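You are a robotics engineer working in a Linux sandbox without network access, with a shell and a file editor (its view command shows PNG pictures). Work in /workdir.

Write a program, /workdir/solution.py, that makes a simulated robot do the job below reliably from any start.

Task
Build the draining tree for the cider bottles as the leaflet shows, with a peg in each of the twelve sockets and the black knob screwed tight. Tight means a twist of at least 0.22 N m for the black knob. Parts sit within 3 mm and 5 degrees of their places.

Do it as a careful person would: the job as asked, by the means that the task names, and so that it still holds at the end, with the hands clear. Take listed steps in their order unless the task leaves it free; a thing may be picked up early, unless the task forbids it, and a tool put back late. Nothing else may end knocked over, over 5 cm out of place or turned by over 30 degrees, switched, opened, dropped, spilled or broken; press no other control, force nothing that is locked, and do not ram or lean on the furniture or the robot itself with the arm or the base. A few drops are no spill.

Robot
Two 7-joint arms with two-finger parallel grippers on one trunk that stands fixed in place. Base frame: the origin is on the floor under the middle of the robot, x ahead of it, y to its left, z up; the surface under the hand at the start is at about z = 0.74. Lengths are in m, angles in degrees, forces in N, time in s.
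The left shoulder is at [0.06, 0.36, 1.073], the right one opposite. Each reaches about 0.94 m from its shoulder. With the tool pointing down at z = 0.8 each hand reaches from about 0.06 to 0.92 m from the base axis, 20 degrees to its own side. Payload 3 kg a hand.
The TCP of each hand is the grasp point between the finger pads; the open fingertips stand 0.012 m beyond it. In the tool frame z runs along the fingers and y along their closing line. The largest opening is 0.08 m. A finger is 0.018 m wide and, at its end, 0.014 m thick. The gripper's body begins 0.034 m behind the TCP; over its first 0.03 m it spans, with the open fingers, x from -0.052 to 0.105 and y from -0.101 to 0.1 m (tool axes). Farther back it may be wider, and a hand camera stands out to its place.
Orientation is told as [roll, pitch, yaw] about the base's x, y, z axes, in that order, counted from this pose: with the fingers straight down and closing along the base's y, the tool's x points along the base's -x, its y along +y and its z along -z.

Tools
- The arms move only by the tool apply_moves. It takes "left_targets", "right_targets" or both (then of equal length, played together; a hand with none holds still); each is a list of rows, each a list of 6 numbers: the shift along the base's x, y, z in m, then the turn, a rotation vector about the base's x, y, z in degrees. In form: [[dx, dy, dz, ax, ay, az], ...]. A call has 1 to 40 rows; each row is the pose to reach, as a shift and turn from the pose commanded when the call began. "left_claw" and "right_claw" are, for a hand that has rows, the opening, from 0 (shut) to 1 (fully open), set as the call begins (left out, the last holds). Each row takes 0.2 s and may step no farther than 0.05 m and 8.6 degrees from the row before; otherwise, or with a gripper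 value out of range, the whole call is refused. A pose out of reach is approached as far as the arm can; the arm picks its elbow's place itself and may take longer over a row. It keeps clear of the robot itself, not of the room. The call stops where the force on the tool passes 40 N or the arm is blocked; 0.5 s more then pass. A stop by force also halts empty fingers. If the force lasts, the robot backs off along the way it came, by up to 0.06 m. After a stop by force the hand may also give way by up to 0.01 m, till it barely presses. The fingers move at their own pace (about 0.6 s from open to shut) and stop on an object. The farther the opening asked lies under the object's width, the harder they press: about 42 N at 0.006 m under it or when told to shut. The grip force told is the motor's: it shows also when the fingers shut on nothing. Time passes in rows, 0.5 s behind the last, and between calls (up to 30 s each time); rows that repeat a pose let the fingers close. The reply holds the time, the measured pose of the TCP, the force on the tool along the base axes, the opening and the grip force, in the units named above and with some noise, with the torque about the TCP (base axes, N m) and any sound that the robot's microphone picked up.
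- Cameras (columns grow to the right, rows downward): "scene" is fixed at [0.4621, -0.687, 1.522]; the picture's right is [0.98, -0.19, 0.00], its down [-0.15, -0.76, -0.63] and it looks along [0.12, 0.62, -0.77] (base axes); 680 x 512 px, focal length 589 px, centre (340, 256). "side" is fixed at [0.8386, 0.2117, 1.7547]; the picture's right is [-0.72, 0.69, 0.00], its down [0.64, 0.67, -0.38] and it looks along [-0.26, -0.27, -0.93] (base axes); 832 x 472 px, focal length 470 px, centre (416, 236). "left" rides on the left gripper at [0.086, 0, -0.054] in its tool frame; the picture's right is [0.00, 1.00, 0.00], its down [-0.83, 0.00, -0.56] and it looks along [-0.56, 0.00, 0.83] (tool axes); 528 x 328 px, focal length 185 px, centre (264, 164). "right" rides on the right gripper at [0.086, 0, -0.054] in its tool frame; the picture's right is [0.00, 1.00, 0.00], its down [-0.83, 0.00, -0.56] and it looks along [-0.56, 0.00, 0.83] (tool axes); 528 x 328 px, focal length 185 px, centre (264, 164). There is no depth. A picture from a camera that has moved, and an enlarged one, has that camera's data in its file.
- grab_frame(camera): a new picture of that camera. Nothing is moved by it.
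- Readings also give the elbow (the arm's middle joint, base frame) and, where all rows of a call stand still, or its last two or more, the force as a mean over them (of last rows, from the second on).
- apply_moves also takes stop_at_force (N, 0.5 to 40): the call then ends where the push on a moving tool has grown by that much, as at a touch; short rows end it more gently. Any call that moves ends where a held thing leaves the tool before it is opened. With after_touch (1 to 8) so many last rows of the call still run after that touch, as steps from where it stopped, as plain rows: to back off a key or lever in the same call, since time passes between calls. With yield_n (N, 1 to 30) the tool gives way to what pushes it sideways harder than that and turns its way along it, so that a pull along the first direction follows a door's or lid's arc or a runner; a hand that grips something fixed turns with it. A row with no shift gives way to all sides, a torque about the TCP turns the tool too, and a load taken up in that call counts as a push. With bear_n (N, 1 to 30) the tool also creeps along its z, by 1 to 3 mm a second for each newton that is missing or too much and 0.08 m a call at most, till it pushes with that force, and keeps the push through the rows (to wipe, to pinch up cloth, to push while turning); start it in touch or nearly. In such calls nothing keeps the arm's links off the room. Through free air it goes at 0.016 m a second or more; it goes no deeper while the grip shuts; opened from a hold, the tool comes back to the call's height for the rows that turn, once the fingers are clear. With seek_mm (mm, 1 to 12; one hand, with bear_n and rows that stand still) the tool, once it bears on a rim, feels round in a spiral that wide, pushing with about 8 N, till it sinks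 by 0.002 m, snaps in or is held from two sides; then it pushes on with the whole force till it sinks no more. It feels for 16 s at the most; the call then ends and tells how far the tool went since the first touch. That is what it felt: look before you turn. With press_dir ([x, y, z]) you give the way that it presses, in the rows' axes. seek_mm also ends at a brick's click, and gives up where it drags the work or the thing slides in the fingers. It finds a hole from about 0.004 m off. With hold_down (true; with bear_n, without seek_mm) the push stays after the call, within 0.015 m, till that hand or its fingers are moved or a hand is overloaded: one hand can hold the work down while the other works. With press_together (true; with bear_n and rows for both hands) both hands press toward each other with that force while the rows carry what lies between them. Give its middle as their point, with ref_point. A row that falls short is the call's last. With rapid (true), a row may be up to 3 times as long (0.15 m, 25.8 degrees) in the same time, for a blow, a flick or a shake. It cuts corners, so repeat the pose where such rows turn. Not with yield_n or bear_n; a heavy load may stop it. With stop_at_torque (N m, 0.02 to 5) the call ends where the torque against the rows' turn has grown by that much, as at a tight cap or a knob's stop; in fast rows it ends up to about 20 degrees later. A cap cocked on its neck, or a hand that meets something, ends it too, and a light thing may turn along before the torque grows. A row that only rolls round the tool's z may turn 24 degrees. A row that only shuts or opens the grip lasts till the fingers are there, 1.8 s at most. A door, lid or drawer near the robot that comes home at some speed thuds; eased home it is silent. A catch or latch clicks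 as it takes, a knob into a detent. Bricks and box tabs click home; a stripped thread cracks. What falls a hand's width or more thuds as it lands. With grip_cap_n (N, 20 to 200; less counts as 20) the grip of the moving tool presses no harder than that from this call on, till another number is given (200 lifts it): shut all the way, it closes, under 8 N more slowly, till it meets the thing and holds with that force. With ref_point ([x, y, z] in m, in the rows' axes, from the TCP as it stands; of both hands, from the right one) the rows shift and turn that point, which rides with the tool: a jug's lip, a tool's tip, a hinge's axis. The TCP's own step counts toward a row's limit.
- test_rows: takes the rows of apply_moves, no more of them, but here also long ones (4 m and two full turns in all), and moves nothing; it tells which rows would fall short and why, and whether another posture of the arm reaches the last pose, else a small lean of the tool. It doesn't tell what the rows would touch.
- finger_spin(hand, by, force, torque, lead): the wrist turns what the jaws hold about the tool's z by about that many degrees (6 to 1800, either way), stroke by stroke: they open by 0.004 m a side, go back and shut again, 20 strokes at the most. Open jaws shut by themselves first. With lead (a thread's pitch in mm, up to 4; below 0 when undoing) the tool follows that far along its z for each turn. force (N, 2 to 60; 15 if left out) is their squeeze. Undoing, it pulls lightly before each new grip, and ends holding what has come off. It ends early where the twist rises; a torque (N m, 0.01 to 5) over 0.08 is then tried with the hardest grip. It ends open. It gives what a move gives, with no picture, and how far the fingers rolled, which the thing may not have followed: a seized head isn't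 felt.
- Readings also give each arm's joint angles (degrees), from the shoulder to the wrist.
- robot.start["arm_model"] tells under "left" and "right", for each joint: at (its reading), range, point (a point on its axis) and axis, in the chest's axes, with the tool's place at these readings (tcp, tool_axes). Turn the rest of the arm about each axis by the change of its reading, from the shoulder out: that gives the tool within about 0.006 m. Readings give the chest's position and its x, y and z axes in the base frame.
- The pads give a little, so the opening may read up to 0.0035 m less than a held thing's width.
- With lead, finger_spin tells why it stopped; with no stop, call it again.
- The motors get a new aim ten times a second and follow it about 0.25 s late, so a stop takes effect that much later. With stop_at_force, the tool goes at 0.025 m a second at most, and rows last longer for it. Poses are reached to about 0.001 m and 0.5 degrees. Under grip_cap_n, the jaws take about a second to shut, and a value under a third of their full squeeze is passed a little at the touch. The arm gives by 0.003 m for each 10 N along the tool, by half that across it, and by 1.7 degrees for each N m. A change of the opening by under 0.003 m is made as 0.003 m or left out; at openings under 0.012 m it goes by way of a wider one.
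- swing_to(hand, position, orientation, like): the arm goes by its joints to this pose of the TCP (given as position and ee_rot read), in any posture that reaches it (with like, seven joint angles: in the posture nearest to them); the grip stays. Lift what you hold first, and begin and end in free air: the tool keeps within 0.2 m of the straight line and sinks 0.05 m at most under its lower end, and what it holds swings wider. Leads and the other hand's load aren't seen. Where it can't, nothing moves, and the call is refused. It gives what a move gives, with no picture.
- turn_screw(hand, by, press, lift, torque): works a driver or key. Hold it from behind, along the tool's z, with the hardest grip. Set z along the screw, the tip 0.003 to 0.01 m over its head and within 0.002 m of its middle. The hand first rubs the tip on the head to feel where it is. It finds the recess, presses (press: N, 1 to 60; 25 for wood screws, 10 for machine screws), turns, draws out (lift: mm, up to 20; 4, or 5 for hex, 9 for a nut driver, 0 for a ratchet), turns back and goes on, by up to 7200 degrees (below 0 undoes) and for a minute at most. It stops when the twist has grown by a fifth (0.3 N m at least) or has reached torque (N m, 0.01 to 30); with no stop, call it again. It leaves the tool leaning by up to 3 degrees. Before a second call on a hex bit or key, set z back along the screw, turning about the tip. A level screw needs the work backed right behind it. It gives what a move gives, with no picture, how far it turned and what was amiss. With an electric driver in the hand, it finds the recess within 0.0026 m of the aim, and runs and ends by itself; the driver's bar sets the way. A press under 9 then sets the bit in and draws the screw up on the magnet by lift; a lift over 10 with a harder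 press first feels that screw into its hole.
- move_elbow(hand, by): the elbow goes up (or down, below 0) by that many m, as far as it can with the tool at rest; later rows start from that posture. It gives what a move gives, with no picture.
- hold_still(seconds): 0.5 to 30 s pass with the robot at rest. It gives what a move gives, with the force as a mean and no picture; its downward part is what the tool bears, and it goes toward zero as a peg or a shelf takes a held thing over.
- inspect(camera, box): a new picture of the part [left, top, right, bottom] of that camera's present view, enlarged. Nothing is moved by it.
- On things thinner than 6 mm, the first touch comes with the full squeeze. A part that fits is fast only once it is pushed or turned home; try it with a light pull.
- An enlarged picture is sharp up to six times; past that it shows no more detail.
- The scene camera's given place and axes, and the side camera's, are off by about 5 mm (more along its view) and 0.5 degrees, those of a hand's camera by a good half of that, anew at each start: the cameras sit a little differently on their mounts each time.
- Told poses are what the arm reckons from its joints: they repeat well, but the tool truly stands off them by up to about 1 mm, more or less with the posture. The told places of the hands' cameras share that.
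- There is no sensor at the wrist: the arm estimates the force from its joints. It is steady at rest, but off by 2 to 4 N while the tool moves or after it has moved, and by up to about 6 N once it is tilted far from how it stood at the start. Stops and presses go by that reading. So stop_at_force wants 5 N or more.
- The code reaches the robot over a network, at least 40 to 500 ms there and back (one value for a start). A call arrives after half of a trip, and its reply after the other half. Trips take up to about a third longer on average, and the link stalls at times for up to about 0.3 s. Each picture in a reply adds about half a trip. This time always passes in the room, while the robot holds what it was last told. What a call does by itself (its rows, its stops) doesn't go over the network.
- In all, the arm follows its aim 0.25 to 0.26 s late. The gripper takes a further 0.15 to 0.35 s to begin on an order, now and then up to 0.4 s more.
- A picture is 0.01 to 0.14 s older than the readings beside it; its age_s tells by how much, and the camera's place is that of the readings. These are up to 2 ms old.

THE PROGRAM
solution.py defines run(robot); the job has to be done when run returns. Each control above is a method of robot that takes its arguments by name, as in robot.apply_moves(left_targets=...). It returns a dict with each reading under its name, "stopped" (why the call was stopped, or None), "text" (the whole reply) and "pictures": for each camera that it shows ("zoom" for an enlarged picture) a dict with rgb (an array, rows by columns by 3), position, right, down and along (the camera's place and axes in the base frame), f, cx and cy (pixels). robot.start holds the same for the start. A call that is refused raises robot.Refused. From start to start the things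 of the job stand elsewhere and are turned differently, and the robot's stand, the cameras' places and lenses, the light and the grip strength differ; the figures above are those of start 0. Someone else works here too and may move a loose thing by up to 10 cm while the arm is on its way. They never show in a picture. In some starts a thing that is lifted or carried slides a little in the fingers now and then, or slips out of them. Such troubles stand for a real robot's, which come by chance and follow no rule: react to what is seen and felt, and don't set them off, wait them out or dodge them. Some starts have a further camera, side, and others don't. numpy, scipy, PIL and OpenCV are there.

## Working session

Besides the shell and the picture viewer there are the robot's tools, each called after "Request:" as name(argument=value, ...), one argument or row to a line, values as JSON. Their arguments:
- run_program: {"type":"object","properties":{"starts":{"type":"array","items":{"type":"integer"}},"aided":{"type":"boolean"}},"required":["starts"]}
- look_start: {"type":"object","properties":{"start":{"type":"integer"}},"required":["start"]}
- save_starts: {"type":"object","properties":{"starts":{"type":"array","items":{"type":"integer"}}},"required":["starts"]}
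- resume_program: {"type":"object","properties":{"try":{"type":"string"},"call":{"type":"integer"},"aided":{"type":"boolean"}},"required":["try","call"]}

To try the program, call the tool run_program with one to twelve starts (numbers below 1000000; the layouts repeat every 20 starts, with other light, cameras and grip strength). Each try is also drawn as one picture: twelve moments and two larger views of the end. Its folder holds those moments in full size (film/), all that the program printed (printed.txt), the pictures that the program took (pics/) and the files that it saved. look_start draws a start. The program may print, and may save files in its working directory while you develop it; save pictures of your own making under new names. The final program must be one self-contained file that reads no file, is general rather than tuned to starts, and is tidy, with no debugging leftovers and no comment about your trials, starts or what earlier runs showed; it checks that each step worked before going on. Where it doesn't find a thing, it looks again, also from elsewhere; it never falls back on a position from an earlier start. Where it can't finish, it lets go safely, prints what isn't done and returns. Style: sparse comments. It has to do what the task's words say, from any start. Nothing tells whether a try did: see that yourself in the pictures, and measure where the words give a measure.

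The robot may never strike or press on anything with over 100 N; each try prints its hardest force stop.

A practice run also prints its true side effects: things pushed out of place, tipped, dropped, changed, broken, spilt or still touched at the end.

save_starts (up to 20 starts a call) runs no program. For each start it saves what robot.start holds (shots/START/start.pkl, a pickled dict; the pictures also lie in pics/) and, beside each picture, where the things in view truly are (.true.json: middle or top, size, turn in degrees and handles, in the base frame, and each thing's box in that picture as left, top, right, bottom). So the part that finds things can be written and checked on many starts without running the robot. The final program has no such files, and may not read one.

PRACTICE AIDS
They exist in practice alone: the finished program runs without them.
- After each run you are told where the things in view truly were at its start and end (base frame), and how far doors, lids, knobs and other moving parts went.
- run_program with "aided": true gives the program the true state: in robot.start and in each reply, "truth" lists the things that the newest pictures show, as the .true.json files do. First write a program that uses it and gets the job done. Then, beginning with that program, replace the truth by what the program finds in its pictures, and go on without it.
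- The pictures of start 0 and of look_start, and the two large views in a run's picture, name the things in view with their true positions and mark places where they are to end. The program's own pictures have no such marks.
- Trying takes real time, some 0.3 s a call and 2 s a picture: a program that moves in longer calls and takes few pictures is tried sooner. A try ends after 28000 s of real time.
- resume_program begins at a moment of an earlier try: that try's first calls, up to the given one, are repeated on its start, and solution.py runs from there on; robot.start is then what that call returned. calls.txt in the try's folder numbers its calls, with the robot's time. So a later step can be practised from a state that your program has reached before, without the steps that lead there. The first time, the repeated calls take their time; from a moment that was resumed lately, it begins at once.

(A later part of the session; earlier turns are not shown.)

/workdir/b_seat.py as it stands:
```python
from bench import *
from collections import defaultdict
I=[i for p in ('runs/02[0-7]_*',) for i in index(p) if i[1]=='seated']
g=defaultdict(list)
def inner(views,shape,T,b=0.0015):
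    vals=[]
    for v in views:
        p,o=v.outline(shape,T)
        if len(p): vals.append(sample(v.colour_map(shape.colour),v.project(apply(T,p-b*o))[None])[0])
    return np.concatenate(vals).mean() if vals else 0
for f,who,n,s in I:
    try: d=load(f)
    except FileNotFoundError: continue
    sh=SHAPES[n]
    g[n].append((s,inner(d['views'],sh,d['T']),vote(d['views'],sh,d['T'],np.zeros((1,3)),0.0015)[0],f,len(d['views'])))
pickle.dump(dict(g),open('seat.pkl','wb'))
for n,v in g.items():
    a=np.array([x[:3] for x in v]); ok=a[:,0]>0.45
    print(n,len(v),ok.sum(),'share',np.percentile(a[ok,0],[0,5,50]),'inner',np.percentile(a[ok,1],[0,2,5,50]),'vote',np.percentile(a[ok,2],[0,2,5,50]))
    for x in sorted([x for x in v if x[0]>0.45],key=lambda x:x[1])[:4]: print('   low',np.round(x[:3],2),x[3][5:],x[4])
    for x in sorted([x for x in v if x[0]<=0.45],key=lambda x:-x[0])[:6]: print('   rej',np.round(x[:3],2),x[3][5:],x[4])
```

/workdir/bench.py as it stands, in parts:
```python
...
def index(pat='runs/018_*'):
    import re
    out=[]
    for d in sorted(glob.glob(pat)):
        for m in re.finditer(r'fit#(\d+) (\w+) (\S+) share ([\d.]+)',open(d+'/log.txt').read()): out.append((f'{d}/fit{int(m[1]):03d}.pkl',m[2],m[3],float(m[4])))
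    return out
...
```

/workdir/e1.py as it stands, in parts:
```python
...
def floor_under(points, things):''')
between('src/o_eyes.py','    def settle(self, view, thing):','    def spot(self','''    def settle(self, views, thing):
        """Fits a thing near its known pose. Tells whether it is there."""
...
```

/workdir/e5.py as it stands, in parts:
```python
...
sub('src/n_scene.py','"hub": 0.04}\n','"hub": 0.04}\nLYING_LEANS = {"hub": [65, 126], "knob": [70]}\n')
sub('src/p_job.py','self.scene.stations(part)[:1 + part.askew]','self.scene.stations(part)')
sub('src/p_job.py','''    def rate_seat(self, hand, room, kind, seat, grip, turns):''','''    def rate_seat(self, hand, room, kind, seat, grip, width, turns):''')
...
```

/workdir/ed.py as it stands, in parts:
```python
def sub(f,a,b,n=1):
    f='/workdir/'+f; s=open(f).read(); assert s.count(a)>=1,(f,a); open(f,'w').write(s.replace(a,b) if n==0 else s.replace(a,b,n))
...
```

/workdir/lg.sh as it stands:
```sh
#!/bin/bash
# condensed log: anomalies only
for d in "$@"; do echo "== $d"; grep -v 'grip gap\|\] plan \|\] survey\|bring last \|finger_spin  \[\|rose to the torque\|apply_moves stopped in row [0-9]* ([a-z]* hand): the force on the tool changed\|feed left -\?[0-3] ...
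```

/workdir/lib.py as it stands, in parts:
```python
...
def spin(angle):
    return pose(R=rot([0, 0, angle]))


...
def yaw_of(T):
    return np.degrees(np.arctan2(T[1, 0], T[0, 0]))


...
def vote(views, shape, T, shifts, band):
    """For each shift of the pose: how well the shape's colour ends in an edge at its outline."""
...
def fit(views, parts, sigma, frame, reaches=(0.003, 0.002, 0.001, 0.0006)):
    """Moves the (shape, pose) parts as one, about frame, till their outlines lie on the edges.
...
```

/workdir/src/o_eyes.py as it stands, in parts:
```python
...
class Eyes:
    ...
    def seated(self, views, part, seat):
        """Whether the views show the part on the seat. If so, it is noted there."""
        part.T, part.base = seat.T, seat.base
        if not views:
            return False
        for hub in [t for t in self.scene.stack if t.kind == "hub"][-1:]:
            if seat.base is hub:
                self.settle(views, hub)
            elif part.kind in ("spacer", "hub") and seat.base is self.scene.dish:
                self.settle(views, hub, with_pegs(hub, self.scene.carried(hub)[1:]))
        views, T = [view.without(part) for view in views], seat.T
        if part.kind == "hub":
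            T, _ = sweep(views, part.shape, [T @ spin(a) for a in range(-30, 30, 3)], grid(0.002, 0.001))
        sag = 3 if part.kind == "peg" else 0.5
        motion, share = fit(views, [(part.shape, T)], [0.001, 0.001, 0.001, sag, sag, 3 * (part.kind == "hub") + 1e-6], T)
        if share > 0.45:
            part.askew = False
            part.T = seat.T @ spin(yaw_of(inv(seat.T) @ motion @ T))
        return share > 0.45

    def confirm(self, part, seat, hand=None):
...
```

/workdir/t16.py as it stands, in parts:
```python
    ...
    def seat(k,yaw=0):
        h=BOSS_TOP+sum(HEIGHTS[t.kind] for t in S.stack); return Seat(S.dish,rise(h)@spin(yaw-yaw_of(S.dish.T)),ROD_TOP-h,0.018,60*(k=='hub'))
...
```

```bash
cd /workdir && export OMP_NUM_THREADS=1 OPENBLAS_NUM_THREADS=1 && sed -i "s|for d in sorted(glob.glob(pat)):|for d in sorted(p[:-8] for p in glob.glob(pat+'/log.txt')):|" bench.py && time python3 b_seat.py
```

```text
hub 123 74 share [0.61 0.7  0.89] inner [0.74 0.78 0.81 0.92] vote [0.7  0.75 0.77 0.83]
   low [0.81 0.74 0.7 ] 027_start19/fit016.pkl 2
   low [0.66 0.77 0.74] 020_start43/fit022.pkl 2
   low [0.61 0.8  0.76] 025_start12/fit029.pkl 2
   low [0.75 0.8  0.76] 025_start2/fit023.pkl 2
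   rej [0.3  0.34 0.22] 027_start17/fit075.pkl 1
   rej [0.28 0.28 0.16] 027_start17/fit077.pkl 2
   rej [0.27 0.29 0.16] 027_start17/fit079.pkl 2
   rej [0.27 0.28 0.14] 027_start17/fit156.pkl 2
   rej [0.15 0.25 0.14] 027_start17/fit210.pkl 2
   rej [0.12 0.2  0.07] 027_start17/fit131.pkl 2
peg 431 393 share [0.46 0.52 0.84] inner [0.02 0.6  0.64 0.99] vote [-0.06  0.31  0.38  0.69]
   low [ 0.47  0.02 -0.06] 027_start16/fit058.pkl 1
   low [0.5  0.52 0.29] 020_start39/fit029.pkl 2
   low [0.61 0.52 0.27] 020_start43/fit046.pkl 1
   low [0.7  0.53 0.32] 026_start49/fit076.pkl 1
   rej [0.45 0.85 0.64] 020_start1/fit020.pkl 1
   rej [0.45 0.41 0.17] 020_start37/fit043.pkl 1
   rej [0.45 0.56 0.31] 020_start39/fit028.pkl 1
   rej [0.45 0.57 0.3 ] 025_start2/fit028.pkl 1
   rej [0.45 0.82 0.44] 025_start7/fit126.pkl 1
   rej [0.45 0.62 0.32] 026_start44/fit036.pkl 1
spacer 35 33 share [0.51 0.83 0.98] inner [0.01 0.26 0.4  0.48] vote [-0.01  0.23  0.36  0.43]
   low [ 0.51  0.01 -0.01] 027_start17/fit070.pkl 2
   low [0.83 0.4  0.36] 026_start45/fit056.pkl 1
   low [0.99 0.4  0.36] 025_start7/fit093.pkl 1
   low [1.   0.41 0.38] 025_start5/fit051.pkl 1
   rej [0.4  0.01 0.  ] 027_start1/fit050.pkl 2
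   rej [0.37 0.01 0.  ] 025_start2/fit059.pkl 2
washer 30 30 share [0.9  0.92 0.98] inner [0.48 0.57 0.65 0.74] vote [0.42 0.5  0.57 0.65]
   low [0.94 0.48 0.42] 020_start37/fit056.pkl 1
   low [1.   0.63 0.56] 027_start13/fit066.pkl 1
   low [0.97 0.66 0.58] 025_start12/fit092.pkl 1
   low [0.93 0.67 0.58] 026_start46/fit060.pkl 1
knob 29 28 share [0.78 0.8  0.89] inner [0.78 0.78 0.8  0.94] vote [0.65 0.67 0.7  0.81]
   low [0.82 0.78 0.68] 026_start52/fit068.pkl 1
   low [0.83 0.79 0.65] 027_start16/fit100.pkl 1
   low [0.93 0.82 0.73] 027_start15/fit076.pkl 1
   low [0.88 0.85 0.75] 025_start7/fit106.pkl 1
   rej [0.07 0.01 0.01] 025_start5/fit063.pkl 2
real	0m14.963s
user	0m14.077s
sys	0m0.570s
```

```bash
cd /workdir && python3 - <<'EOF'
from ed import *
sub('src/o_eyes.py','''        motion, share = fit(views, [(part.shape, T)], [0.001, 0.001, 0.001, sag, sag, 3 * (part.kind == "hub") + 1e-6], T)
        if share > 0.45:
            part.askew = False
            part.T = seat.T @ spin(yaw_of(inv(seat.T) @ motion @ T))
        return share > 0.45
''','''        motion, share = fit(views, [(part.shape, T)], [0.001] * 3 + [sag, sag, 3 * (part.kind == "hub") + 1e-6], T)
        if share < 0.45 or vote(views, part.shape, motion @ T, np.zeros((1, 3)), 0.0015)[0] < 0.12:
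            return False
        part.T, part.askew = seat.T @ spin(yaw_of(inv(seat.T) @ motion @ T)), False
        return True
''')
sub('src/p_job.py','>= 24:','>= 12:')
EOF
./mk.sh; export OMP_NUM_THREADS=1 OPENBLAS_NUM_THREADS=1; ls lay shots | tr '\n' ' '; (python3 mock.py 0 2 4 > m0.out 2>&1 &  python3 mock.py 1 3 5 > m1.out 2>&1; wait); cat m0.out m1.out | cut -c1-250
```

```text
lay: 0.pkl 1.pkl 2.pkl 3.pkl 4.pkl 5.pkl 6.pkl 7.pkl 8.pkl 9.pkl  shots: 0 1 10 11 12 13 14 15 16 17 18 19 2 3 4 5 6 7 8 9 0  hub spacer hub washer knob pegs [6, 6] stagger 0.0 t=488 [488|338] real 94 cpu 94
2  hub spacer hub washer knob pegs [6, 6] stagger -0.1 t=518 [518|355] real 76 cpu 168
4  hub spacer hub washer knob pegs [6, 6] stagger 0.0 t=500 [500|346] real 69 cpu 237
1  hub spacer hub washer knob pegs [6, 6] stagger 0.1 t=488 [488|344] real 88 cpu 86
3  hub spacer hub washer knob pegs [6, 6] stagger 0.0 t=490 [490|338] real 69 cpu 154
5  hub spacer hub washer knob pegs [6, 6] stagger 0.0 t=494 [494|345] real 73 cpu 226
```

Request:
run_program(
  starts=[54,55,56,57,58,59,60,61,62,63,66,68],
)

```text
start 54: the program ran to its end; ended at 727 s after 341 calls; force stops 0; side effects: none; picture: runs/030_start54/film.png
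truly, at the start (base frame, m): enamel drip dish middle [0.562, 0.185, 0.856], turned -92.0 degrees; six-socket hub middle [0.758, 0.161, 0.773], turned 48.0 degrees; tree peg middle [0.541, 0.431, 0.799], turned -51.0 degrees; tree peg middle [0.571, 0.393, 0.799], turned -51.0 degrees; tree peg middle [0.601, 0.356, 0.799], turned -51.0 degrees; tree peg middle [0.579, 0.461, 0.799], turned -51.0 degrees; tree peg middle [0.609, 0.423, 0.799], turned -51.0 degrees; tree peg middle [0.639, 0.385, 0.799], turned -51.0 degrees; six-socket hub middle [0.747, -0.03, 0.773], turned -112.0 degrees; tree peg middle [0.499, -0.007, 0.799], turned -111.0 degrees; tree peg middle [0.481, -0.052, 0.799], turned -111.0 degrees; tree peg middle [0.464, -0.097, 0.799], turned -111.0 degrees; tree peg middle [0.543, -0.024, 0.799], turned -111.0 degrees; tree peg middle [0.526, -0.069, 0.799], turned -111.0 degrees; tree peg middle [0.509, -0.114, 0.799], turned -111.0 degrees; blue spacer middle [0.733, 0.553, 0.762], turned 51.0 degrees
truly, at the end (base frame, m): enamel drip dish middle [0.562, 0.185, 0.856], turned -92.0 degrees; six-socket hub middle [0.563, 0.185, 0.803], turned 37.0 degrees; tree peg middle [0.611, 0.165, 0.824], turned -11.0 degrees; tree peg middle [0.614, 0.19, 0.935], turned -35.0 degrees; tree peg middle [0.51, 0.178, 0.935], turned -139.0 degrees; tree peg middle [0.521, 0.154, 0.824], turned -145.0 degrees; tree peg middle [0.582, 0.233, 0.935], turned -46.0 degrees; tree peg middle [0.556, 0.237, 0.824], turned 5.0 degrees; six-socket hub middle [0.561, 0.185, 0.914], turned -113.0 degrees; tree peg middle [0.54, 0.137, 0.935], turned -94.0 degrees; tree peg middle [0.53, 0.227, 0.935], turned -5.0 degrees; tree peg middle [0.593, 0.143, 0.935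], turned -134.0 degrees; tree peg middle [0.604, 0.217, 0.824], turned -77.0 degrees; tree peg middle [0.569, 0.133, 0.824], turned -101.0 degrees; tree peg middle [0.514, 0.206, 0.824], turned -97.0 degrees; blue spacer middle [0.562, 0.185, 0.858], turned 51.0 degrees

start 55: the program ran to its end; ended at 658 s after 350 calls; force stops 0; side effects: none; picture: runs/030_start55/film.png
truly, at the start (base frame, m): enamel drip dish middle [0.527, 0.006, 0.856], turned 39.0 degrees; six-socket hub middle [0.605, 0.236, 0.773], turned 69.0 degrees; tree peg middle [0.452, 0.347, 0.799], turned -102.0 degrees; tree peg middle [0.442, 0.3, 0.799], turned -102.0 degrees; tree peg middle [0.432, 0.254, 0.799], turned -102.0 degrees; tree peg middle [0.499, 0.337, 0.799], turned -102.0 degrees; tree peg middle [0.489, 0.29, 0.799], turned -102.0 degrees; tree peg middle [0.479, 0.243, 0.799], turned -102.0 degrees; six-socket hub middle [0.573, -0.46, 0.773], turned 152.0 degrees; tree peg middle [0.46, -0.262, 0.799], turned -69.0 degrees; tree peg middle [0.477, -0.307, 0.799], turned -69.0 degrees; tree peg middle [0.494, -0.351, 0.799], turned -69.0 degrees; tree peg middle [0.505, -0.245, 0.799], turned -69.0 degrees; tree peg middle [0.522, -0.289, 0.799], turned -69.0 degrees; tree peg middle [0.539, -0.334, 0.799], turned -69.0 degrees; blue spacer middle [0.651, 0.366, 0.762], turned -78.0 degrees
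truly, at the end (base frame, m): enamel drip dish middle [0.527, 0.006, 0.856], turned 39.0 degrees; six-socket hub middle [0.528, 0.006, 0.803], turned 88.0 degrees; tree peg middle [0.475, 0.008, 0.935], turned -64.0 degrees; tree peg middle [0.554, 0.051, 0.935], turned -87.0 degrees; tree peg middle [0.58, 0.004, 0.935], turned -133.0 degrees; tree peg middle [0.574, 0.031, 0.824], turned -62.0 degrees; tree peg middle [0.526, -0.046, 0.824], turned -112.0 degrees; tree peg middle [0.481, -0.018, 0.824], turned 142.0 degrees; six-socket hub middle [0.527, 0.006, 0.914], turned 179.0 degrees; tree peg middle [0.483, 0.034, 0.824], turned 71.0 degrees; tree peg middle [0.53, 0.059, 0.824], turned 46.0 degrees; tree peg middle [0.502, 0.052, 0.935], turned 18.0 degrees; tree peg middle [0.572, -0.022, 0.824], turned -44.0 degrees; tree peg middle [0.5, -0.039, 0.935], turned -73.0 degrees; tree peg middle [0.552, -0.04, 0.935], turned -118.0 degrees; blue spacer middle [0.527, 0.006, 0.858], turned -93.0 degrees

start 56: the program ran to its end; ended at 882 s after 404 calls; force stops 0; side effects: none; picture: runs/030_start56/film.png
truly, at the start (base frame, m): enamel drip dish middle [0.568, 0.127, 0.856], turned -94.0 degrees; six-socket hub middle [0.714, 0.343, 0.773], turned -92.0 degrees; tree peg middle [0.571, 0.423, 0.799], turned -98.0 degrees; tree peg middle [0.564, 0.376, 0.799], turned -98.0 degrees; tree peg middle [0.557, 0.328, 0.799], turned -98.0 degrees; tree peg middle [0.618, 0.416, 0.799], turned -98.0 degrees; tree peg middle [0.611, 0.369, 0.799], turned -98.0 degrees; tree peg middle [0.604, 0.321, 0.799], turned -98.0 degrees; six-socket hub middle [0.605, -0.059, 0.773], turned 105.0 degrees; tree peg middle [0.388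, -0.071, 0.799], turned -87.0 degrees; tree peg middle [0.391, -0.119, 0.799], turned -87.0 degrees; tree peg middle [0.393, -0.167, 0.799], turned -87.0 degrees; tree peg middle [0.436, -0.069, 0.799], turned -87.0 degrees; tree peg middle [0.438, -0.117, 0.799], turned -87.0 degrees; tree peg middle [0.441, -0.165, 0.799], turned -87.0 degrees; blue spacer middle [0.621, 0.516, 0.762], turned 170.0 degrees
truly, at the end (base frame, m): enamel drip dish middle [0.568, 0.127, 0.856], turned -94.0 degrees; six-socket hub middle [0.567, 0.127, 0.914], turned -116.0 degrees; tree peg middle [0.544, 0.08, 0.935], turned -130.0 degrees; tree peg middle [0.571, 0.075, 0.824], turned -127.0 degrees; tree peg middle [0.612, 0.157, 0.824], turned -80.0 degrees; tree peg middle [0.596, 0.084, 0.935], turned -144.0 degrees; tree peg middle [0.62, 0.131, 0.935], turned 164.0 degrees; tree peg middle [0.59, 0.175, 0.935], turned -48.0 degrees; six-socket hub middle [0.568, 0.127, 0.803], turned 94.0 degrees; tree peg middle [0.525, 0.138, 0.753], turned 178.0 degrees; tree peg middle [0.538, 0.171, 0.935], turned -3.0 degrees; tree peg middle [0.565, 0.18, 0.824], turned 6.0 degrees; tree peg middle [0.524, 0.099, 0.824], turned 54.0 degrees; tree peg middle [0.522, 0.151, 0.824], turned -93.0 degrees; tree peg middle [0.615, 0.104, 0.824], turned -6.0 degrees; blue spacer middle [0.568, 0.128, 0.858], turned 169.0 degrees
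no hand can take a peg; trying again
no hand can take a peg; trying again
no hand can take a peg; trying again
Stopped: no peg could be put in. Not done: the upper pegs.

start 57: the program ran to its end; ended at 798 s after 373 calls; force stops 0; side effects: none; picture: runs/030_start57/film.png
truly, at the start (base frame, m): enamel drip dish middle [0.621, 0.055, 0.856], turned 78.0 degrees; six-socket hub middle [0.344, 0.196, 0.773], turned 44.0 degrees; tree peg middle [0.537, 0.403, 0.799], turned -88.0 degrees; tree peg middle [0.539, 0.355, 0.799], turned -88.0 degrees; tree peg middle [0.541, 0.307, 0.799], turned -88.0 degrees; tree peg middle [0.585, 0.405, 0.799], turned -88.0 degrees; tree peg middle [0.587, 0.357, 0.799], turned -88.0 degrees; tree peg middle [0.589, 0.309, 0.799], turned -88.0 degrees; six-socket hub middle [0.645, -0.311, 0.773], turned -158.0 degrees; tree peg middle [0.377, -0.095, 0.799], turned -95.0 degrees; tree peg middle [0.373, -0.143, 0.799], turned -95.0 degrees; tree peg middle [0.369, -0.191, 0.799], turned -95.0 degrees; tree peg middle [0.425, -0.099, 0.799], turned -95.0 degrees; tree peg middle [0.421, -0.147, 0.799], turned -95.0 degrees; tree peg middle [0.417, -0.195, 0.799], turned -95.0 degrees; blue spacer middle [0.415, 0.317, 0.762], turned -28.0 degrees
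truly, at the end (base frame, m): enamel drip dish middle [0.621, 0.055, 0.856], turned 78.0 degrees; six-socket hub middle [0.622, 0.055, 0.914], turned 0.0 degrees; tree peg middle [0.667, 0.082, 0.824], turned -106.0 degrees; tree peg middle [0.62, 0.107, 0.824], turned -22.0 degrees; tree peg middle [0.668, 0.03, 0.824], turned -142.0 degrees; tree peg middle [0.647, 0.101, 0.935], turned -109.0 degrees; tree peg middle [0.596, 0.1, 0.935], turned -126.0 degrees; tree peg middle [0.674, 0.056, 0.935], turned -113.0 degrees; six-socket hub middle [0.622, 0.055, 0.803], turned -149.0 degrees; tree peg middle [0.648, 0.009, 0.935], turned -167.0 degrees; tree peg middle [0.596, 0.009, 0.935], turned -125.0 degrees; tree peg middle [0.569, 0.054, 0.935], turned -89.0 degrees; tree peg middle [0.577, 0.028, 0.824], turned -148.0 degrees; tree peg middle [0.576, 0.08, 0.824], turned 131.0 degrees; tree peg middle [0.623, 0.002, 0.824], turned -129.0 degrees; blue spacer middle [0.621, 0.054, 0.858], turned -74.0 degrees
the hub has slipped out of the fingers; trying again

start 58: the program ran to its end; ended at 649 s after 357 calls; force stops 0; side effects: none; picture: runs/030_start58/film.png
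truly, at the start (base frame, m): enamel drip dish middle [0.441, 0.065, 0.856], turned 94.0 degrees; six-socket hub middle [0.633, 0.466, 0.773], turned -127.0 degrees; tree peg middle [0.442, 0.346, 0.799], turned -102.0 degrees; tree peg middle [0.433, 0.299, 0.799], turned -102.0 degrees; tree peg middle [0.423, 0.252, 0.799], turned -102.0 degrees; tree peg middle [0.489, 0.337, 0.799], turned -102.0 degrees; tree peg middle [0.48, 0.29, 0.799], turned -102.0 degrees; tree peg middle [0.47, 0.243, 0.799], turned -102.0 degrees; six-socket hub middle [0.667, 0.005, 0.773], turned -56.0 degrees; tree peg middle [0.444, -0.139, 0.799], turned -81.0 degrees; tree peg middle [0.451, -0.186, 0.799], turned -81.0 degrees; tree peg middle [0.459, -0.234, 0.799], turned -81.0 degrees; tree peg middle [0.491, -0.132, 0.799], turned -81.0 degrees; tree peg middle [0.499, -0.179, 0.799], turned -81.0 degrees; tree peg middle [0.506, -0.226, 0.799], turned -81.0 degrees; blue spacer middle [0.419, 0.472, 0.762], turned 148.0 degrees
truly, at the end (base frame, m): enamel drip dish middle [0.441, 0.065, 0.856], turned 94.0 degrees; six-socket hub middle [0.442, 0.065, 0.914], turned 180.0 degrees; tree peg middle [0.389, 0.065, 0.935], turned -33.0 degrees; tree peg middle [0.487, 0.038, 0.824], turned -168.0 degrees; tree peg middle [0.494, 0.064, 0.935], turned -105.0 degrees; tree peg middle [0.468, 0.11, 0.935], turned -107.0 degrees; tree peg middle [0.487, 0.09, 0.824], turned -151.0 degrees; tree peg middle [0.442, 0.012, 0.824], turned -139.0 degrees; six-socket hub middle [0.442, 0.065, 0.803], turned -30.0 degrees; tree peg middle [0.468, 0.019, 0.935], turned -57.0 degrees; tree peg middle [0.415, 0.02, 0.935], turned -70.0 degrees; tree peg middle [0.416, 0.11,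 0.935], turned -77.0 degrees; tree peg middle [0.396, 0.039, 0.824], turned 123.0 degrees; tree peg middle [0.397, 0.091, 0.824], turned -38.0 degrees; tree peg middle [0.442, 0.117, 0.824], turned -110.0 degrees; blue spacer middle [0.441, 0.064, 0.858], turned 103.0 degrees

start 59: the program ran to its end; ended at 872 s after 415 calls; force stops 0; side effects: none; picture: runs/030_start59/film.png
truly, at the start (base frame, m): enamel drip dish middle [0.473, 0.097, 0.856], turned -106.0 degrees; six-socket hub middle [0.637, 0.324, 0.773], turned 134.0 degrees; tree peg middle [0.422, 0.422, 0.799], turned -104.0 degrees; tree peg middle [0.411, 0.376, 0.799], turned -104.0 degrees; tree peg middle [0.4, 0.329, 0.799], turned -104.0 degrees; tree peg middle [0.469, 0.411, 0.799], turned -104.0 degrees; tree peg middle [0.458, 0.364, 0.799], turned -104.0 degrees; tree peg middle [0.446, 0.318, 0.799], turned -104.0 degrees; six-socket hub middle [0.576, -0.121, 0.773], turned -103.0 degrees; tree peg middle [0.351, -0.117, 0.799], turned -115.0 degrees; tree peg middle [0.331, -0.161, 0.799], turned -115.0 degrees; tree peg middle [0.31, -0.204, 0.799], turned -115.0 degrees; tree peg middle [0.394, -0.138, 0.799], turned -115.0 degrees; tree peg middle [0.374, -0.181, 0.799], turned -115.0 degrees; tree peg middle [0.354, -0.225, 0.799], turned -115.0 degrees; blue spacer middle [0.667, 0.485, 0.762], turned 110.0 degrees
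truly, at the end (base frame, m): enamel drip dish middle [0.43, 0.171, 0.856], turned -107.0 degrees; six-socket hub middle [0.43, 0.172, 0.803], turned 88.0 degrees; tree peg middle [0.455, 0.127, 0.935], turned -125.0 degrees; tree peg middle [0.404, 0.218, 0.935], turned -142.0 degrees; tree peg middle [0.403, 0.127, 0.935], turned -169.0 degrees; tree peg middle [0.472, 0.413, 0.799], turned -97.0 degrees; tree peg middle [0.428, 0.119, 0.824], turned -135.0 degrees; tree peg middle [0.384, 0.147, 0.824], turned 45.0 degrees; six-socket hub middle [0.43, 0.172, 0.914], turned -120.0 degrees; tree peg middle [0.386, 0.199, 0.824], turned -170.0 degrees; tree peg middle [0.482, 0.172, 0.935], turned -68.0 degrees; tree peg middle [0.456, 0.217, 0.935], turned 5.0 degrees; tree peg middle [0.477, 0.196, 0.824], turned -65.0 degrees; tree peg middle [0.475, 0.144, 0.824], turned -125.0 degrees; tree peg middle [0.433, 0.224, 0.824], turned -2.0 degrees; blue spacer middle [0.43, 0.172, 0.858], turned -173.0 degrees
the fingers didn't shut on the peg; trying again
the spacer has slipped out of the fingers; trying again
the fingers met something on their way to the peg; trying again
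no hand can take a peg; trying again
no hand can take a peg; trying again
Stopped: no peg could be put in. Not done: the upper pegs.

start 60: the program ran to its end; ended at 700 s after 344 calls; force stops 0; side effects: none; picture: runs/030_start60/film.png
truly, at the start (base frame, m): enamel drip dish middle [0.602, -0.02, 0.856], turned -72.0 degrees; six-socket hub middle [0.75, 0.197, 0.773], turned 104.0 degrees; tree peg middle [0.598, 0.29, 0.799], turned -111.0 degrees; tree peg middle [0.581, 0.245, 0.799], turned -111.0 degrees; tree peg middle [0.564, 0.2, 0.799], turned -111.0 degrees; tree peg middle [0.643, 0.273, 0.799], turned -111.0 degrees; tree peg middle [0.626, 0.228, 0.799], turned -111.0 degrees; tree peg middle [0.608, 0.183, 0.799], turned -111.0 degrees; six-socket hub middle [0.782, -0.366, 0.773], turned 152.0 degrees; tree peg middle [0.477, -0.2, 0.799], turned -96.0 degrees; tree peg middle [0.472, -0.248, 0.799], turned -96.0 degrees; tree peg middle [0.466, -0.295, 0.799], turned -96.0 degrees; tree peg middle [0.525, -0.205, 0.799], turned -96.0 degrees; tree peg middle [0.519, -0.253, 0.799], turned -96.0 degrees; tree peg middle [0.514, -0.301, 0.799], turned -96.0 degrees; blue spacer middle [0.413, 0.372, 0.762], turned 160.0 degrees
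truly, at the end (base frame, m): enamel drip dish middle [0.602, -0.02, 0.856], turned -72.0 degrees; six-socket hub middle [0.602, -0.02, 0.803], turned 96.0 degrees; tree peg middle [0.622, 0.029, 0.935], turned -73.0 degrees; tree peg middle [0.653, -0.013, 0.935], turned -109.0 degrees; tree peg middle [0.645, 0.012, 0.824], turned -37.0 degrees; tree peg middle [0.549, -0.026, 0.935], turned 167.0 degrees; tree peg middle [0.58, -0.067, 0.935], turned -180.0 degrees; tree peg middle [0.597, 0.032, 0.824], turned -86.0 degrees; six-socket hub middle [0.601, -0.019, 0.914], turned -174.0 degrees; tree peg middle [0.632, -0.062, 0.935], turned -98.0 degrees; tree peg middle [0.56, -0.05, 0.824], turned 54.0 degrees; tree peg middle [0.57, 0.023, 0.935], turned -104.0 degrees; tree peg middle [0.608, -0.072, 0.824], turned -151.0 degrees; tree peg middle [0.555, 0.002, 0.824], turned -66.0 degrees; tree peg middle [0.65, -0.041, 0.824], turned -114.0 degrees; blue spacer middle [0.602, -0.02, 0.858], turned 132.0 degrees

start 61: the program ran to its end; ended at 634 s after 344 calls; force stops 0; side effects: none; picture: runs/030_start61/film.png
truly, at the start (base frame, m): enamel drip dish middle [0.5, 0.054, 0.856], turned -117.0 degrees; six-socket hub middle [0.703, 0.317, 0.773], turned -53.0 degrees; tree peg middle [0.532, 0.372, 0.799], turned -92.0 degrees; tree peg middle [0.531, 0.324, 0.799], turned -92.0 degrees; tree peg middle [0.529, 0.276, 0.799], turned -92.0 degrees; tree peg middle [0.58, 0.37, 0.799], turned -92.0 degrees; tree peg middle [0.579, 0.322, 0.799], turned -92.0 degrees; tree peg middle [0.577, 0.274, 0.799], turned -92.0 degrees; six-socket hub middle [0.662, -0.205, 0.773], turned -22.0 degrees; tree peg middle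 [0.487, -0.204, 0.799], turned -89.0 degrees; tree peg middle [0.487, -0.252, 0.799], turned -89.0 degrees; tree peg middle [0.488, -0.3, 0.799], turned -89.0 degrees; tree peg middle [0.535, -0.203, 0.799], turned -89.0 degrees; tree peg middle [0.535, -0.251, 0.799], turned -89.0 degrees; tree peg middle [0.536, -0.299, 0.799], turned -89.0 degrees; blue spacer middle [0.359, 0.238, 0.762], turned 32.0 degrees
truly, at the end (base frame, m): enamel drip dish middle [0.5, 0.054, 0.856], turned -117.0 degrees; six-socket hub middle [0.501, 0.054, 0.803], turned -90.0 degrees; tree peg middle [0.552, 0.053, 0.935], turned -66.0 degrees; tree peg middle [0.546, 0.08, 0.824], turned -62.0 degrees; tree peg middle [0.501, 0.001, 0.824], turned -89.0 degrees; tree peg middle [0.474, 0.008, 0.935], turned 163.0 degrees; tree peg middle [0.526, 0.008, 0.935], turned -58.0 degrees; tree peg middle [0.474, 0.099, 0.935], turned -106.0 degrees; six-socket hub middle [0.5, 0.054, 0.914], turned 0.0 degrees; tree peg middle [0.447, 0.054, 0.935], turned -108.0 degrees; tree peg middle [0.455, 0.027, 0.824], turned 27.0 degrees; tree peg middle [0.501, 0.106, 0.824], turned 2.0 degrees; tree peg middle [0.546, 0.028, 0.824], turned -29.0 degrees; tree peg middle [0.526, 0.099, 0.935], turned -72.0 degrees; tree peg middle [0.455, 0.08, 0.824], turned -42.0 degrees; blue spacer middle [0.5, 0.053, 0.858], turned -13.0 degrees

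start 62: the program ran to its end; ended at 768 s after 410 calls; force stops 0; side effects: none; picture: runs/030_start62/film.png
truly, at the start (base frame, m): enamel drip dish middle [0.685, -0.008, 0.856], turned 98.0 degrees; six-socket hub middle [0.828, 0.21, 0.773], turned -9.0 degrees; tree peg middle [0.629, 0.326, 0.799], turned -64.0 degrees; tree peg middle [0.65, 0.283, 0.799], turned -64.0 degrees; tree peg middle [0.671, 0.24, 0.799], turned -64.0 degrees; tree peg middle [0.672, 0.347, 0.799], turned -64.0 degrees; tree peg middle [0.693, 0.304, 0.799], turned -64.0 degrees; tree peg middle [0.714, 0.261, 0.799], turned -64.0 degrees; six-socket hub middle [0.721, -0.198, 0.773], turned 98.0 degrees; tree peg middle [0.497, -0.197, 0.799], turned -112.0 degrees; tree peg middle [0.479, -0.241, 0.799], turned -112.0 degrees; tree peg middle [0.461, -0.286, 0.799], turned -112.0 degrees; tree peg middle [0.542, -0.215, 0.799], turned -112.0 degrees; tree peg middle [0.523, -0.259, 0.799], turned -112.0 degrees; tree peg middle [0.505, -0.304, 0.799], turned -112.0 degrees; blue spacer middle [0.641, 0.152, 0.762], turned -111.0 degrees
truly, at the end (base frame, m): enamel drip dish middle [0.685, -0.008, 0.856], turned 98.0 degrees; six-socket hub middle [0.685, -0.007, 0.914], turned -9.0 degrees; tree peg middle [0.695, 0.045, 0.824], turned -8.0 degrees; tree peg middle [0.677, -0.059, 0.824], turned -103.0 degrees; tree peg middle [0.737, -0.016, 0.935], turned -100.0 degrees; tree peg middle [0.636, -0.026, 0.824], turned -180.0 degrees; tree peg middle [0.652, -0.047, 0.935], turned -166.0 degrees; tree peg middle [0.633, 0.001, 0.935], turned -89.0 degrees; six-socket hub middle [0.685, -0.007, 0.803], turned 80.0 degrees; tree peg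 middle [0.735, 0.011, 0.824], turned -140.0 degrees; tree peg middle [0.718, 0.033, 0.935], turned -47.0 degrees; tree peg middle [0.666, 0.042, 0.935], turned -27.0 degrees; tree peg middle [0.645, 0.027, 0.824], turned -146.0 degrees; tree peg middle [0.703, -0.056, 0.935], turned 177.0 degrees; tree peg middle [0.726, -0.041, 0.824], turned -80.0 degrees; blue spacer middle [0.686, -0.008, 0.858], turned 158.0 degrees
the peg has slipped out of the fingers; trying again

start 63: the program ran to its end; ended at 678 s after 349 calls; force stops 0; side effects: none; picture: runs/030_start63/film.png
truly, at the start (base frame, m): enamel drip dish middle [0.562, 0.131, 0.856], turned -10.0 degrees; six-socket hub middle [0.542, 0.391, 0.773], turned 77.0 degrees; tree peg middle [0.304, 0.397, 0.799], turned -75.0 degrees; tree peg middle [0.316, 0.351, 0.799], turned -75.0 degrees; tree peg middle [0.329, 0.304, 0.799], turned -75.0 degrees; tree peg middle [0.351, 0.409, 0.799], turned -75.0 degrees; tree peg middle [0.363, 0.363, 0.799], turned -75.0 degrees; tree peg middle [0.375, 0.317, 0.799], turned -75.0 degrees; six-socket hub middle [0.543, -0.308, 0.773], turned -115.0 degrees; tree peg middle [0.406, -0.045, 0.799], turned -125.0 degrees; tree peg middle [0.378, -0.084, 0.799], turned -125.0 degrees; tree peg middle [0.35, -0.123, 0.799], turned -125.0 degrees; tree peg middle [0.445, -0.072, 0.799], turned -125.0 degrees; tree peg middle [0.417, -0.111, 0.799], turned -125.0 degrees; tree peg middle [0.389, -0.151, 0.799], turned -125.0 degrees; blue spacer middle [0.694, 0.308, 0.762], turned 50.0 degrees
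truly, at the end (base frame, m): enamel drip dish middle [0.562, 0.131, 0.856], turned -10.0 degrees; six-socket hub middle [0.563, 0.13, 0.803], turned 32.0 degrees; tree peg middle [0.51, 0.13, 0.935], turned -63.0 degrees; tree peg middle [0.535, 0.176, 0.935], turned -62.0 degrees; tree peg middle [0.537, 0.085, 0.935], turned -67.0 degrees; tree peg middle [0.587, 0.178, 0.935], turned -12.0 degrees; tree peg middle [0.59, 0.087, 0.935], turned 11.0 degrees; tree peg middle [0.517, 0.156, 0.824], turned -71.0 degrees; six-socket hub middle [0.562, 0.131, 0.914], turned -118.0 degrees; tree peg middle [0.562, 0.183, 0.824], turned -17.0 degrees; tree peg middle [0.518, 0.103, 0.824], turned 145.0 degrees; tree peg middle [0.615, 0.133, 0.935], turned -84.0 degrees; tree peg middle [0.609, 0.106, 0.824], turned -120.0 degrees; tree peg middle [0.607, 0.158, 0.824], turned -82.0 degrees; tree peg middle [0.565, 0.078, 0.824], turned -137.0 degrees; blue spacer middle [0.562, 0.131, 0.858], turned -14.0 degrees

start 66: the program ran to its end; ended at 714 s after 335 calls; force stops 0; side effects: none; picture: runs/030_start66/film.png
truly, at the start (base frame, m): enamel drip dish middle [0.401, 0.078, 0.856], turned -91.0 degrees; six-socket hub middle [0.55, 0.385, 0.773], turned 43.0 degrees; tree peg middle [0.393, 0.433, 0.799], turned -101.0 degrees; tree peg middle [0.384, 0.386, 0.799], turned -101.0 degrees; tree peg middle [0.374, 0.338, 0.799], turned -101.0 degrees; tree peg middle [0.44, 0.423, 0.799], turned -101.0 degrees; tree peg middle [0.431, 0.376, 0.799], turned -101.0 degrees; tree peg middle [0.421, 0.329, 0.799], turned -101.0 degrees; six-socket hub middle [0.608, -0.001, 0.773], turned -71.0 degrees; tree peg middle [0.358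, -0.095, 0.799], turned -93.0 degrees; tree peg middle [0.356, -0.143, 0.799], turned -93.0 degrees; tree peg middle [0.353, -0.191, 0.799], turned -93.0 degrees; tree peg middle [0.406, -0.097, 0.799], turned -93.0 degrees; tree peg middle [0.404, -0.145, 0.799], turned -93.0 degrees; tree peg middle [0.401, -0.193, 0.799], turned -93.0 degrees; blue spacer middle [0.374, 0.233, 0.762], turned -134.0 degrees
truly, at the end (base frame, m): enamel drip dish middle [0.401, 0.078, 0.856], turned -91.0 degrees; six-socket hub middle [0.401, 0.078, 0.914], turned -3.0 degrees; tree peg middle [0.378, 0.125, 0.935], turned -167.0 degrees; tree peg middle [0.349, 0.081, 0.935], turned -134.0 degrees; tree peg middle [0.354, 0.056, 0.824], turned -41.0 degrees; tree peg middle [0.425, 0.031, 0.935], turned -162.0 degrees; tree peg middle [0.373, 0.034, 0.935], turned -142.0 degrees; tree peg middle [0.449, 0.101, 0.824], turned -142.0 degrees; six-socket hub middle [0.402, 0.078, 0.803], turned -34.0 degrees; tree peg middle [0.398, 0.026, 0.824], turned -92.0 degrees; tree peg middle [0.453, 0.075, 0.935], turned -7.0 degrees; tree peg middle [0.43, 0.122, 0.935], turned 9.0 degrees; tree peg middle [0.445, 0.049, 0.824], turned -148.0 degrees; tree peg middle [0.405, 0.13, 0.824], turned -143.0 degrees; tree peg middle [0.358, 0.108, 0.824], turned -101.0 degrees; blue spacer middle [0.401, 0.078, 0.858], turned 176.0 degrees

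start 68: the program ran to its end; ended at 807 s after 349 calls; force stops 0; side effects: none; picture: runs/030_start68/film.png
truly, at the start (base frame, m): enamel drip dish middle [0.54, 0.088, 0.856], turned -96.0 degrees; six-socket hub middle [0.735, 0.121, 0.773], turned -39.0 degrees; tree peg middle [0.42, 0.402, 0.799], turned -57.0 degrees; tree peg middle [0.447, 0.362, 0.799], turned -57.0 degrees; tree peg middle [0.473, 0.322, 0.799], turned -57.0 degrees; tree peg middle [0.461, 0.428, 0.799], turned -57.0 degrees; tree peg middle [0.487, 0.388, 0.799], turned -57.0 degrees; tree peg middle [0.513, 0.348, 0.799], turned -57.0 degrees; six-socket hub middle [0.662, -0.162, 0.773], turned 65.0 degrees; tree peg middle [0.466, -0.115, 0.799], turned -58.0 degrees; tree peg middle [0.492, -0.155, 0.799], turned -58.0 degrees; tree peg middle [0.517, -0.196, 0.799], turned -58.0 degrees; tree peg middle [0.507, -0.089, 0.799], turned -58.0 degrees; tree peg middle [0.533, -0.13, 0.799], turned -58.0 degrees; tree peg middle [0.558, -0.171, 0.799], turned -58.0 degrees; blue spacer middle [0.591, 0.297, 0.762], turned 45.0 degrees
truly, at the end (base frame, m): enamel drip dish middle [0.54, 0.088, 0.856], turned -96.0 degrees; six-socket hub middle [0.541, 0.088, 0.803], turned -31.0 degrees; tree peg middle [0.487, 0.088, 0.935], turned -93.0 degrees; tree peg middle [0.513, 0.042, 0.935], turned -79.0 degrees; tree peg middle [0.592, 0.087, 0.935], turned -48.0 degrees; tree peg middle [0.565, 0.042, 0.935], turned -159.0 degrees; tree peg middle [0.586, 0.061, 0.824], turned -51.0 degrees; tree peg middle [0.542, 0.14, 0.824], turned 1.0 degrees; six-socket hub middle [0.54, 0.087, 0.914], turned 119.0 degrees; tree peg middle [0.567,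 0.132, 0.935], turned 12.0 degrees; tree peg middle [0.496, 0.115, 0.824], turned -26.0 degrees; tree peg middle [0.495, 0.062, 0.824], turned -139.0 degrees; tree peg middle [0.514, 0.133, 0.935], turned 74.0 degrees; tree peg middle [0.539, 0.036, 0.824], turned -42.0 degrees; tree peg middle [0.587, 0.113, 0.824], turned -14.0 degrees; blue spacer middle [0.54, 0.088, 0.858], turned 29.0 degrees
```

```bash
cd /workdir; W=190 ./lg.sh runs/030_start56 | head -70
```

```text
== runs/030_start56
[81|43] fit#15 seated hub share 0.00 d[ 0. -0. -0.] r[ 0. 0. -0.] at[565.8 125.4 770. ] L0
[91|48] thread hub 29.9 cpu 7.6
[316|177] thread spacer 33.8 cpu 2.5
[347|194] thread hub 33.9 64.0 cpu 3.7
[375|211] thread washer 33.9 64.0 cpu 1.8
[574|232] thread knob 33.9 64.0 cpu 1.4
[786|367] feed left 5.9 F[-0.3, -0.2, 1.5] cpu 0.1
[788|370] fit#94 seated peg share 0.11 d[-0.2 0. -0. ] r[-0.1 -0.5 0. ] at[547.3 124.8 890.7] L34
[799|376] fit#96 seated peg share 0.41 d[-0.2 0.4 -0.2] r[ 0. 1.5 -0. ] at[548.7 124.5 890.6] L37
[810|382] fit#98 seated peg share 0.35 d[-0.1 -0.2 -0.1] r[-0.4 0.5 0. ] at[548.3 124.6 890.6] L35
[816|388] search peg 1 cpu 1.0 0.37[561 331 777]L95 0.36[ 445 -115 778]L86 0.35[589 399 781]L97 0.34[610 334 780]L97
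[816|388] fit#101 panorama peg share 0.37 d[0. 0. 0.] r[ 0. -0. 0.] at[552.1 277.2 782.4] L95
[822|394] search peg 1 cpu 1.0 0.51[533 138 751]L90 0.35[636 355 745]L90 0.34[453 -65 779]L85 0.34[589 403 782]L99
[847|403] search peg 2 cpu 0.9 0.37[531 161 751]L90 0.36[518 150 760]L101 0.27[546 154 753]L92 0.21[558 166 753]L92
[847|403] fit#105 examine peg share 0.49 d[-21. 35.3 -3.1] r[24.5 12.9 3.2] at[500.4 100.1 772. ] L103
[847|403] recover peg found L102 at[516.6 142.3 763.6] cpu 10.8
[847|403] advance: TROUBLE no hand can take a peg
[847|403] advance: TROUBLE no hand can take a peg
[847|403] advance: TROUBLE no hand can take a peg
[847|403] install: TROUBLE no peg could be put in
[882|404] real 1629 cpu 213
```

```bash
cd /workdir && W=190 ./lg.sh runs/030_start59 | head -70
```

```text
== runs/030_start59
[34|25] fit#11 measure_rod rod share 0.19 d[-2.6 1.1 0.1] r[-0.2 0.1 -0. ] at[471.5 97.7 740.1] L0
[43|30] find dish cpu 0.4
[88|52] fit#17 seated hub share 0.00 d[0. 0. 0.] r[ 0. 0. -0.] at[427.6 169.3 770. ] L0
[97|58] thread hub 29.5 cpu 7.5
[110|67] pick: TROUBLE the fingers didn't shut on the peg
[118|73] fit#20 seated peg share 0.30 d[ 0.4 -0. -0. ] r[-2.1 1.1 -0. ] at[462.7 402.2 744. ] L2
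[122|79] search peg 1 cpu 0.9 0.32[ 382 -105 777]L86 0.31[470 356 776]L94 0.31[474 369 775]L90 0.27[ 374 -115 775]L90
[122|79] fit#23 panorama peg share 0.32 d[0. 0. 0.] r[ 0. -0. 0.] at[ 429.9 -131.3 774. ] L86
[127|85] search peg 1 cpu 1.0 0.47[476 405 776]L95 0.33[477 426 777]L113 0.32[ 343 -105 776]L88 0.32[477 379 779]L65
[127|85] fit#26 panorama peg share 0.47 d[-0. 0. 0.] r[-0. -0. 0.] at[498.9 355.2 781.5] L95
[141|90] search peg 2 cpu 0.9 0.42[446 407 778]L92 0.33[466 409 776]L88 0.30[452 413 777]L92 0.29[481 399 776]L88
[141|90] fit#27 examine peg share 0.43 d[ 4.5 -38.7 33.3] r[-42.2 -4. -0.2] at[431.1 365.4 774.2] L88
[141|90] fit#28 examine peg share 0.49 d[2. 2.4 6.7] r[ 2.5 -2.3 0. ] at[433.4 372.2 772.3] L86
[152|97] search peg 1 cpu 0.9 0.49[ 983 -409 745]L90 0.39[ 979 -357 748]L95 0.36[ 982 -490 745]L90 0.35[ 980 -252 745]L90
[152|97] fit#30 panorama peg share 0.49 d[0. 0. 0.] r[0. 0. 0.] at[ 977.6 -463.4 745. ] L90
[159|101] search peg 2 cpu 1.2 0.71[ 978 -393 745]L90 0.30[ 982 -367 746]L92 0.30[ 988 -377 746]L88 0.23[ 962 -474 746]L88
[159|101] recover peg found L90 at[ 978.7 -384.2 744.9] cpu 11.4
[200|118] feed left 14.6 F[2.7, -0.7, -0.7] cpu 0.0
[373|225] left apply_moves stopped in row 5 (left hand): the held thing left the tool; the commanded p p[668. 485.7 889.2] gap 0.0
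[376|226] pick: TROUBLE the spacer has slipped out of the fingers
[386|236] search spacer 1 cpu 0.5 0.73[692 512 753]L90 0.72[691 511 753]L90 0.48[685 502 762]L0 0.48[686 503 762]L0
[398|240] search spacer 2 cpu 1.3 0.83[692 510 753]L90 0.82[692 510 753]L90 0.49[684 519 753]L90 0.44[687 522 753]L90
[398|240] recover spacer found L90 at[691.8 509.8 753. ] cpu 3.4
[422|251] fit#72 measure_rod rod share 0.44 d[ 0.4 -0.3 0.1] r[-0. -0. -0.] at[430.2 171.4 740.1] L0
[435|257] fit#74 seated spacer share 0.00 d[ 0. -0. 0.] r[0. 0. 0.] at[430.2 171.5 836. ] L0
[446|263] fit#75 settle hub+ share 0.46 d[ 0. -0.3 0. ] r[-0.1 0.1 0.9] at[429.8 172.8 770. ] L0
[446|263] thread spacer 29.5 cpu 14.6
[475|280] thread hub 27.3 59.7 cpu 3.5
[501|296] thread washer 27.3 59.7 cpu 1.4
[709|315] thread knob 27.3 59.7 cpu 1.4
[833|395] pick: TROUBLE the fingers met something on their way to the peg
[858|413] advance: TROUBLE no hand can take a peg
[858|413] advance: TROUBLE no hand can take a peg
[858|413] install: TROUBLE no peg could be put in
[872|415] real 1435 cpu 103
```

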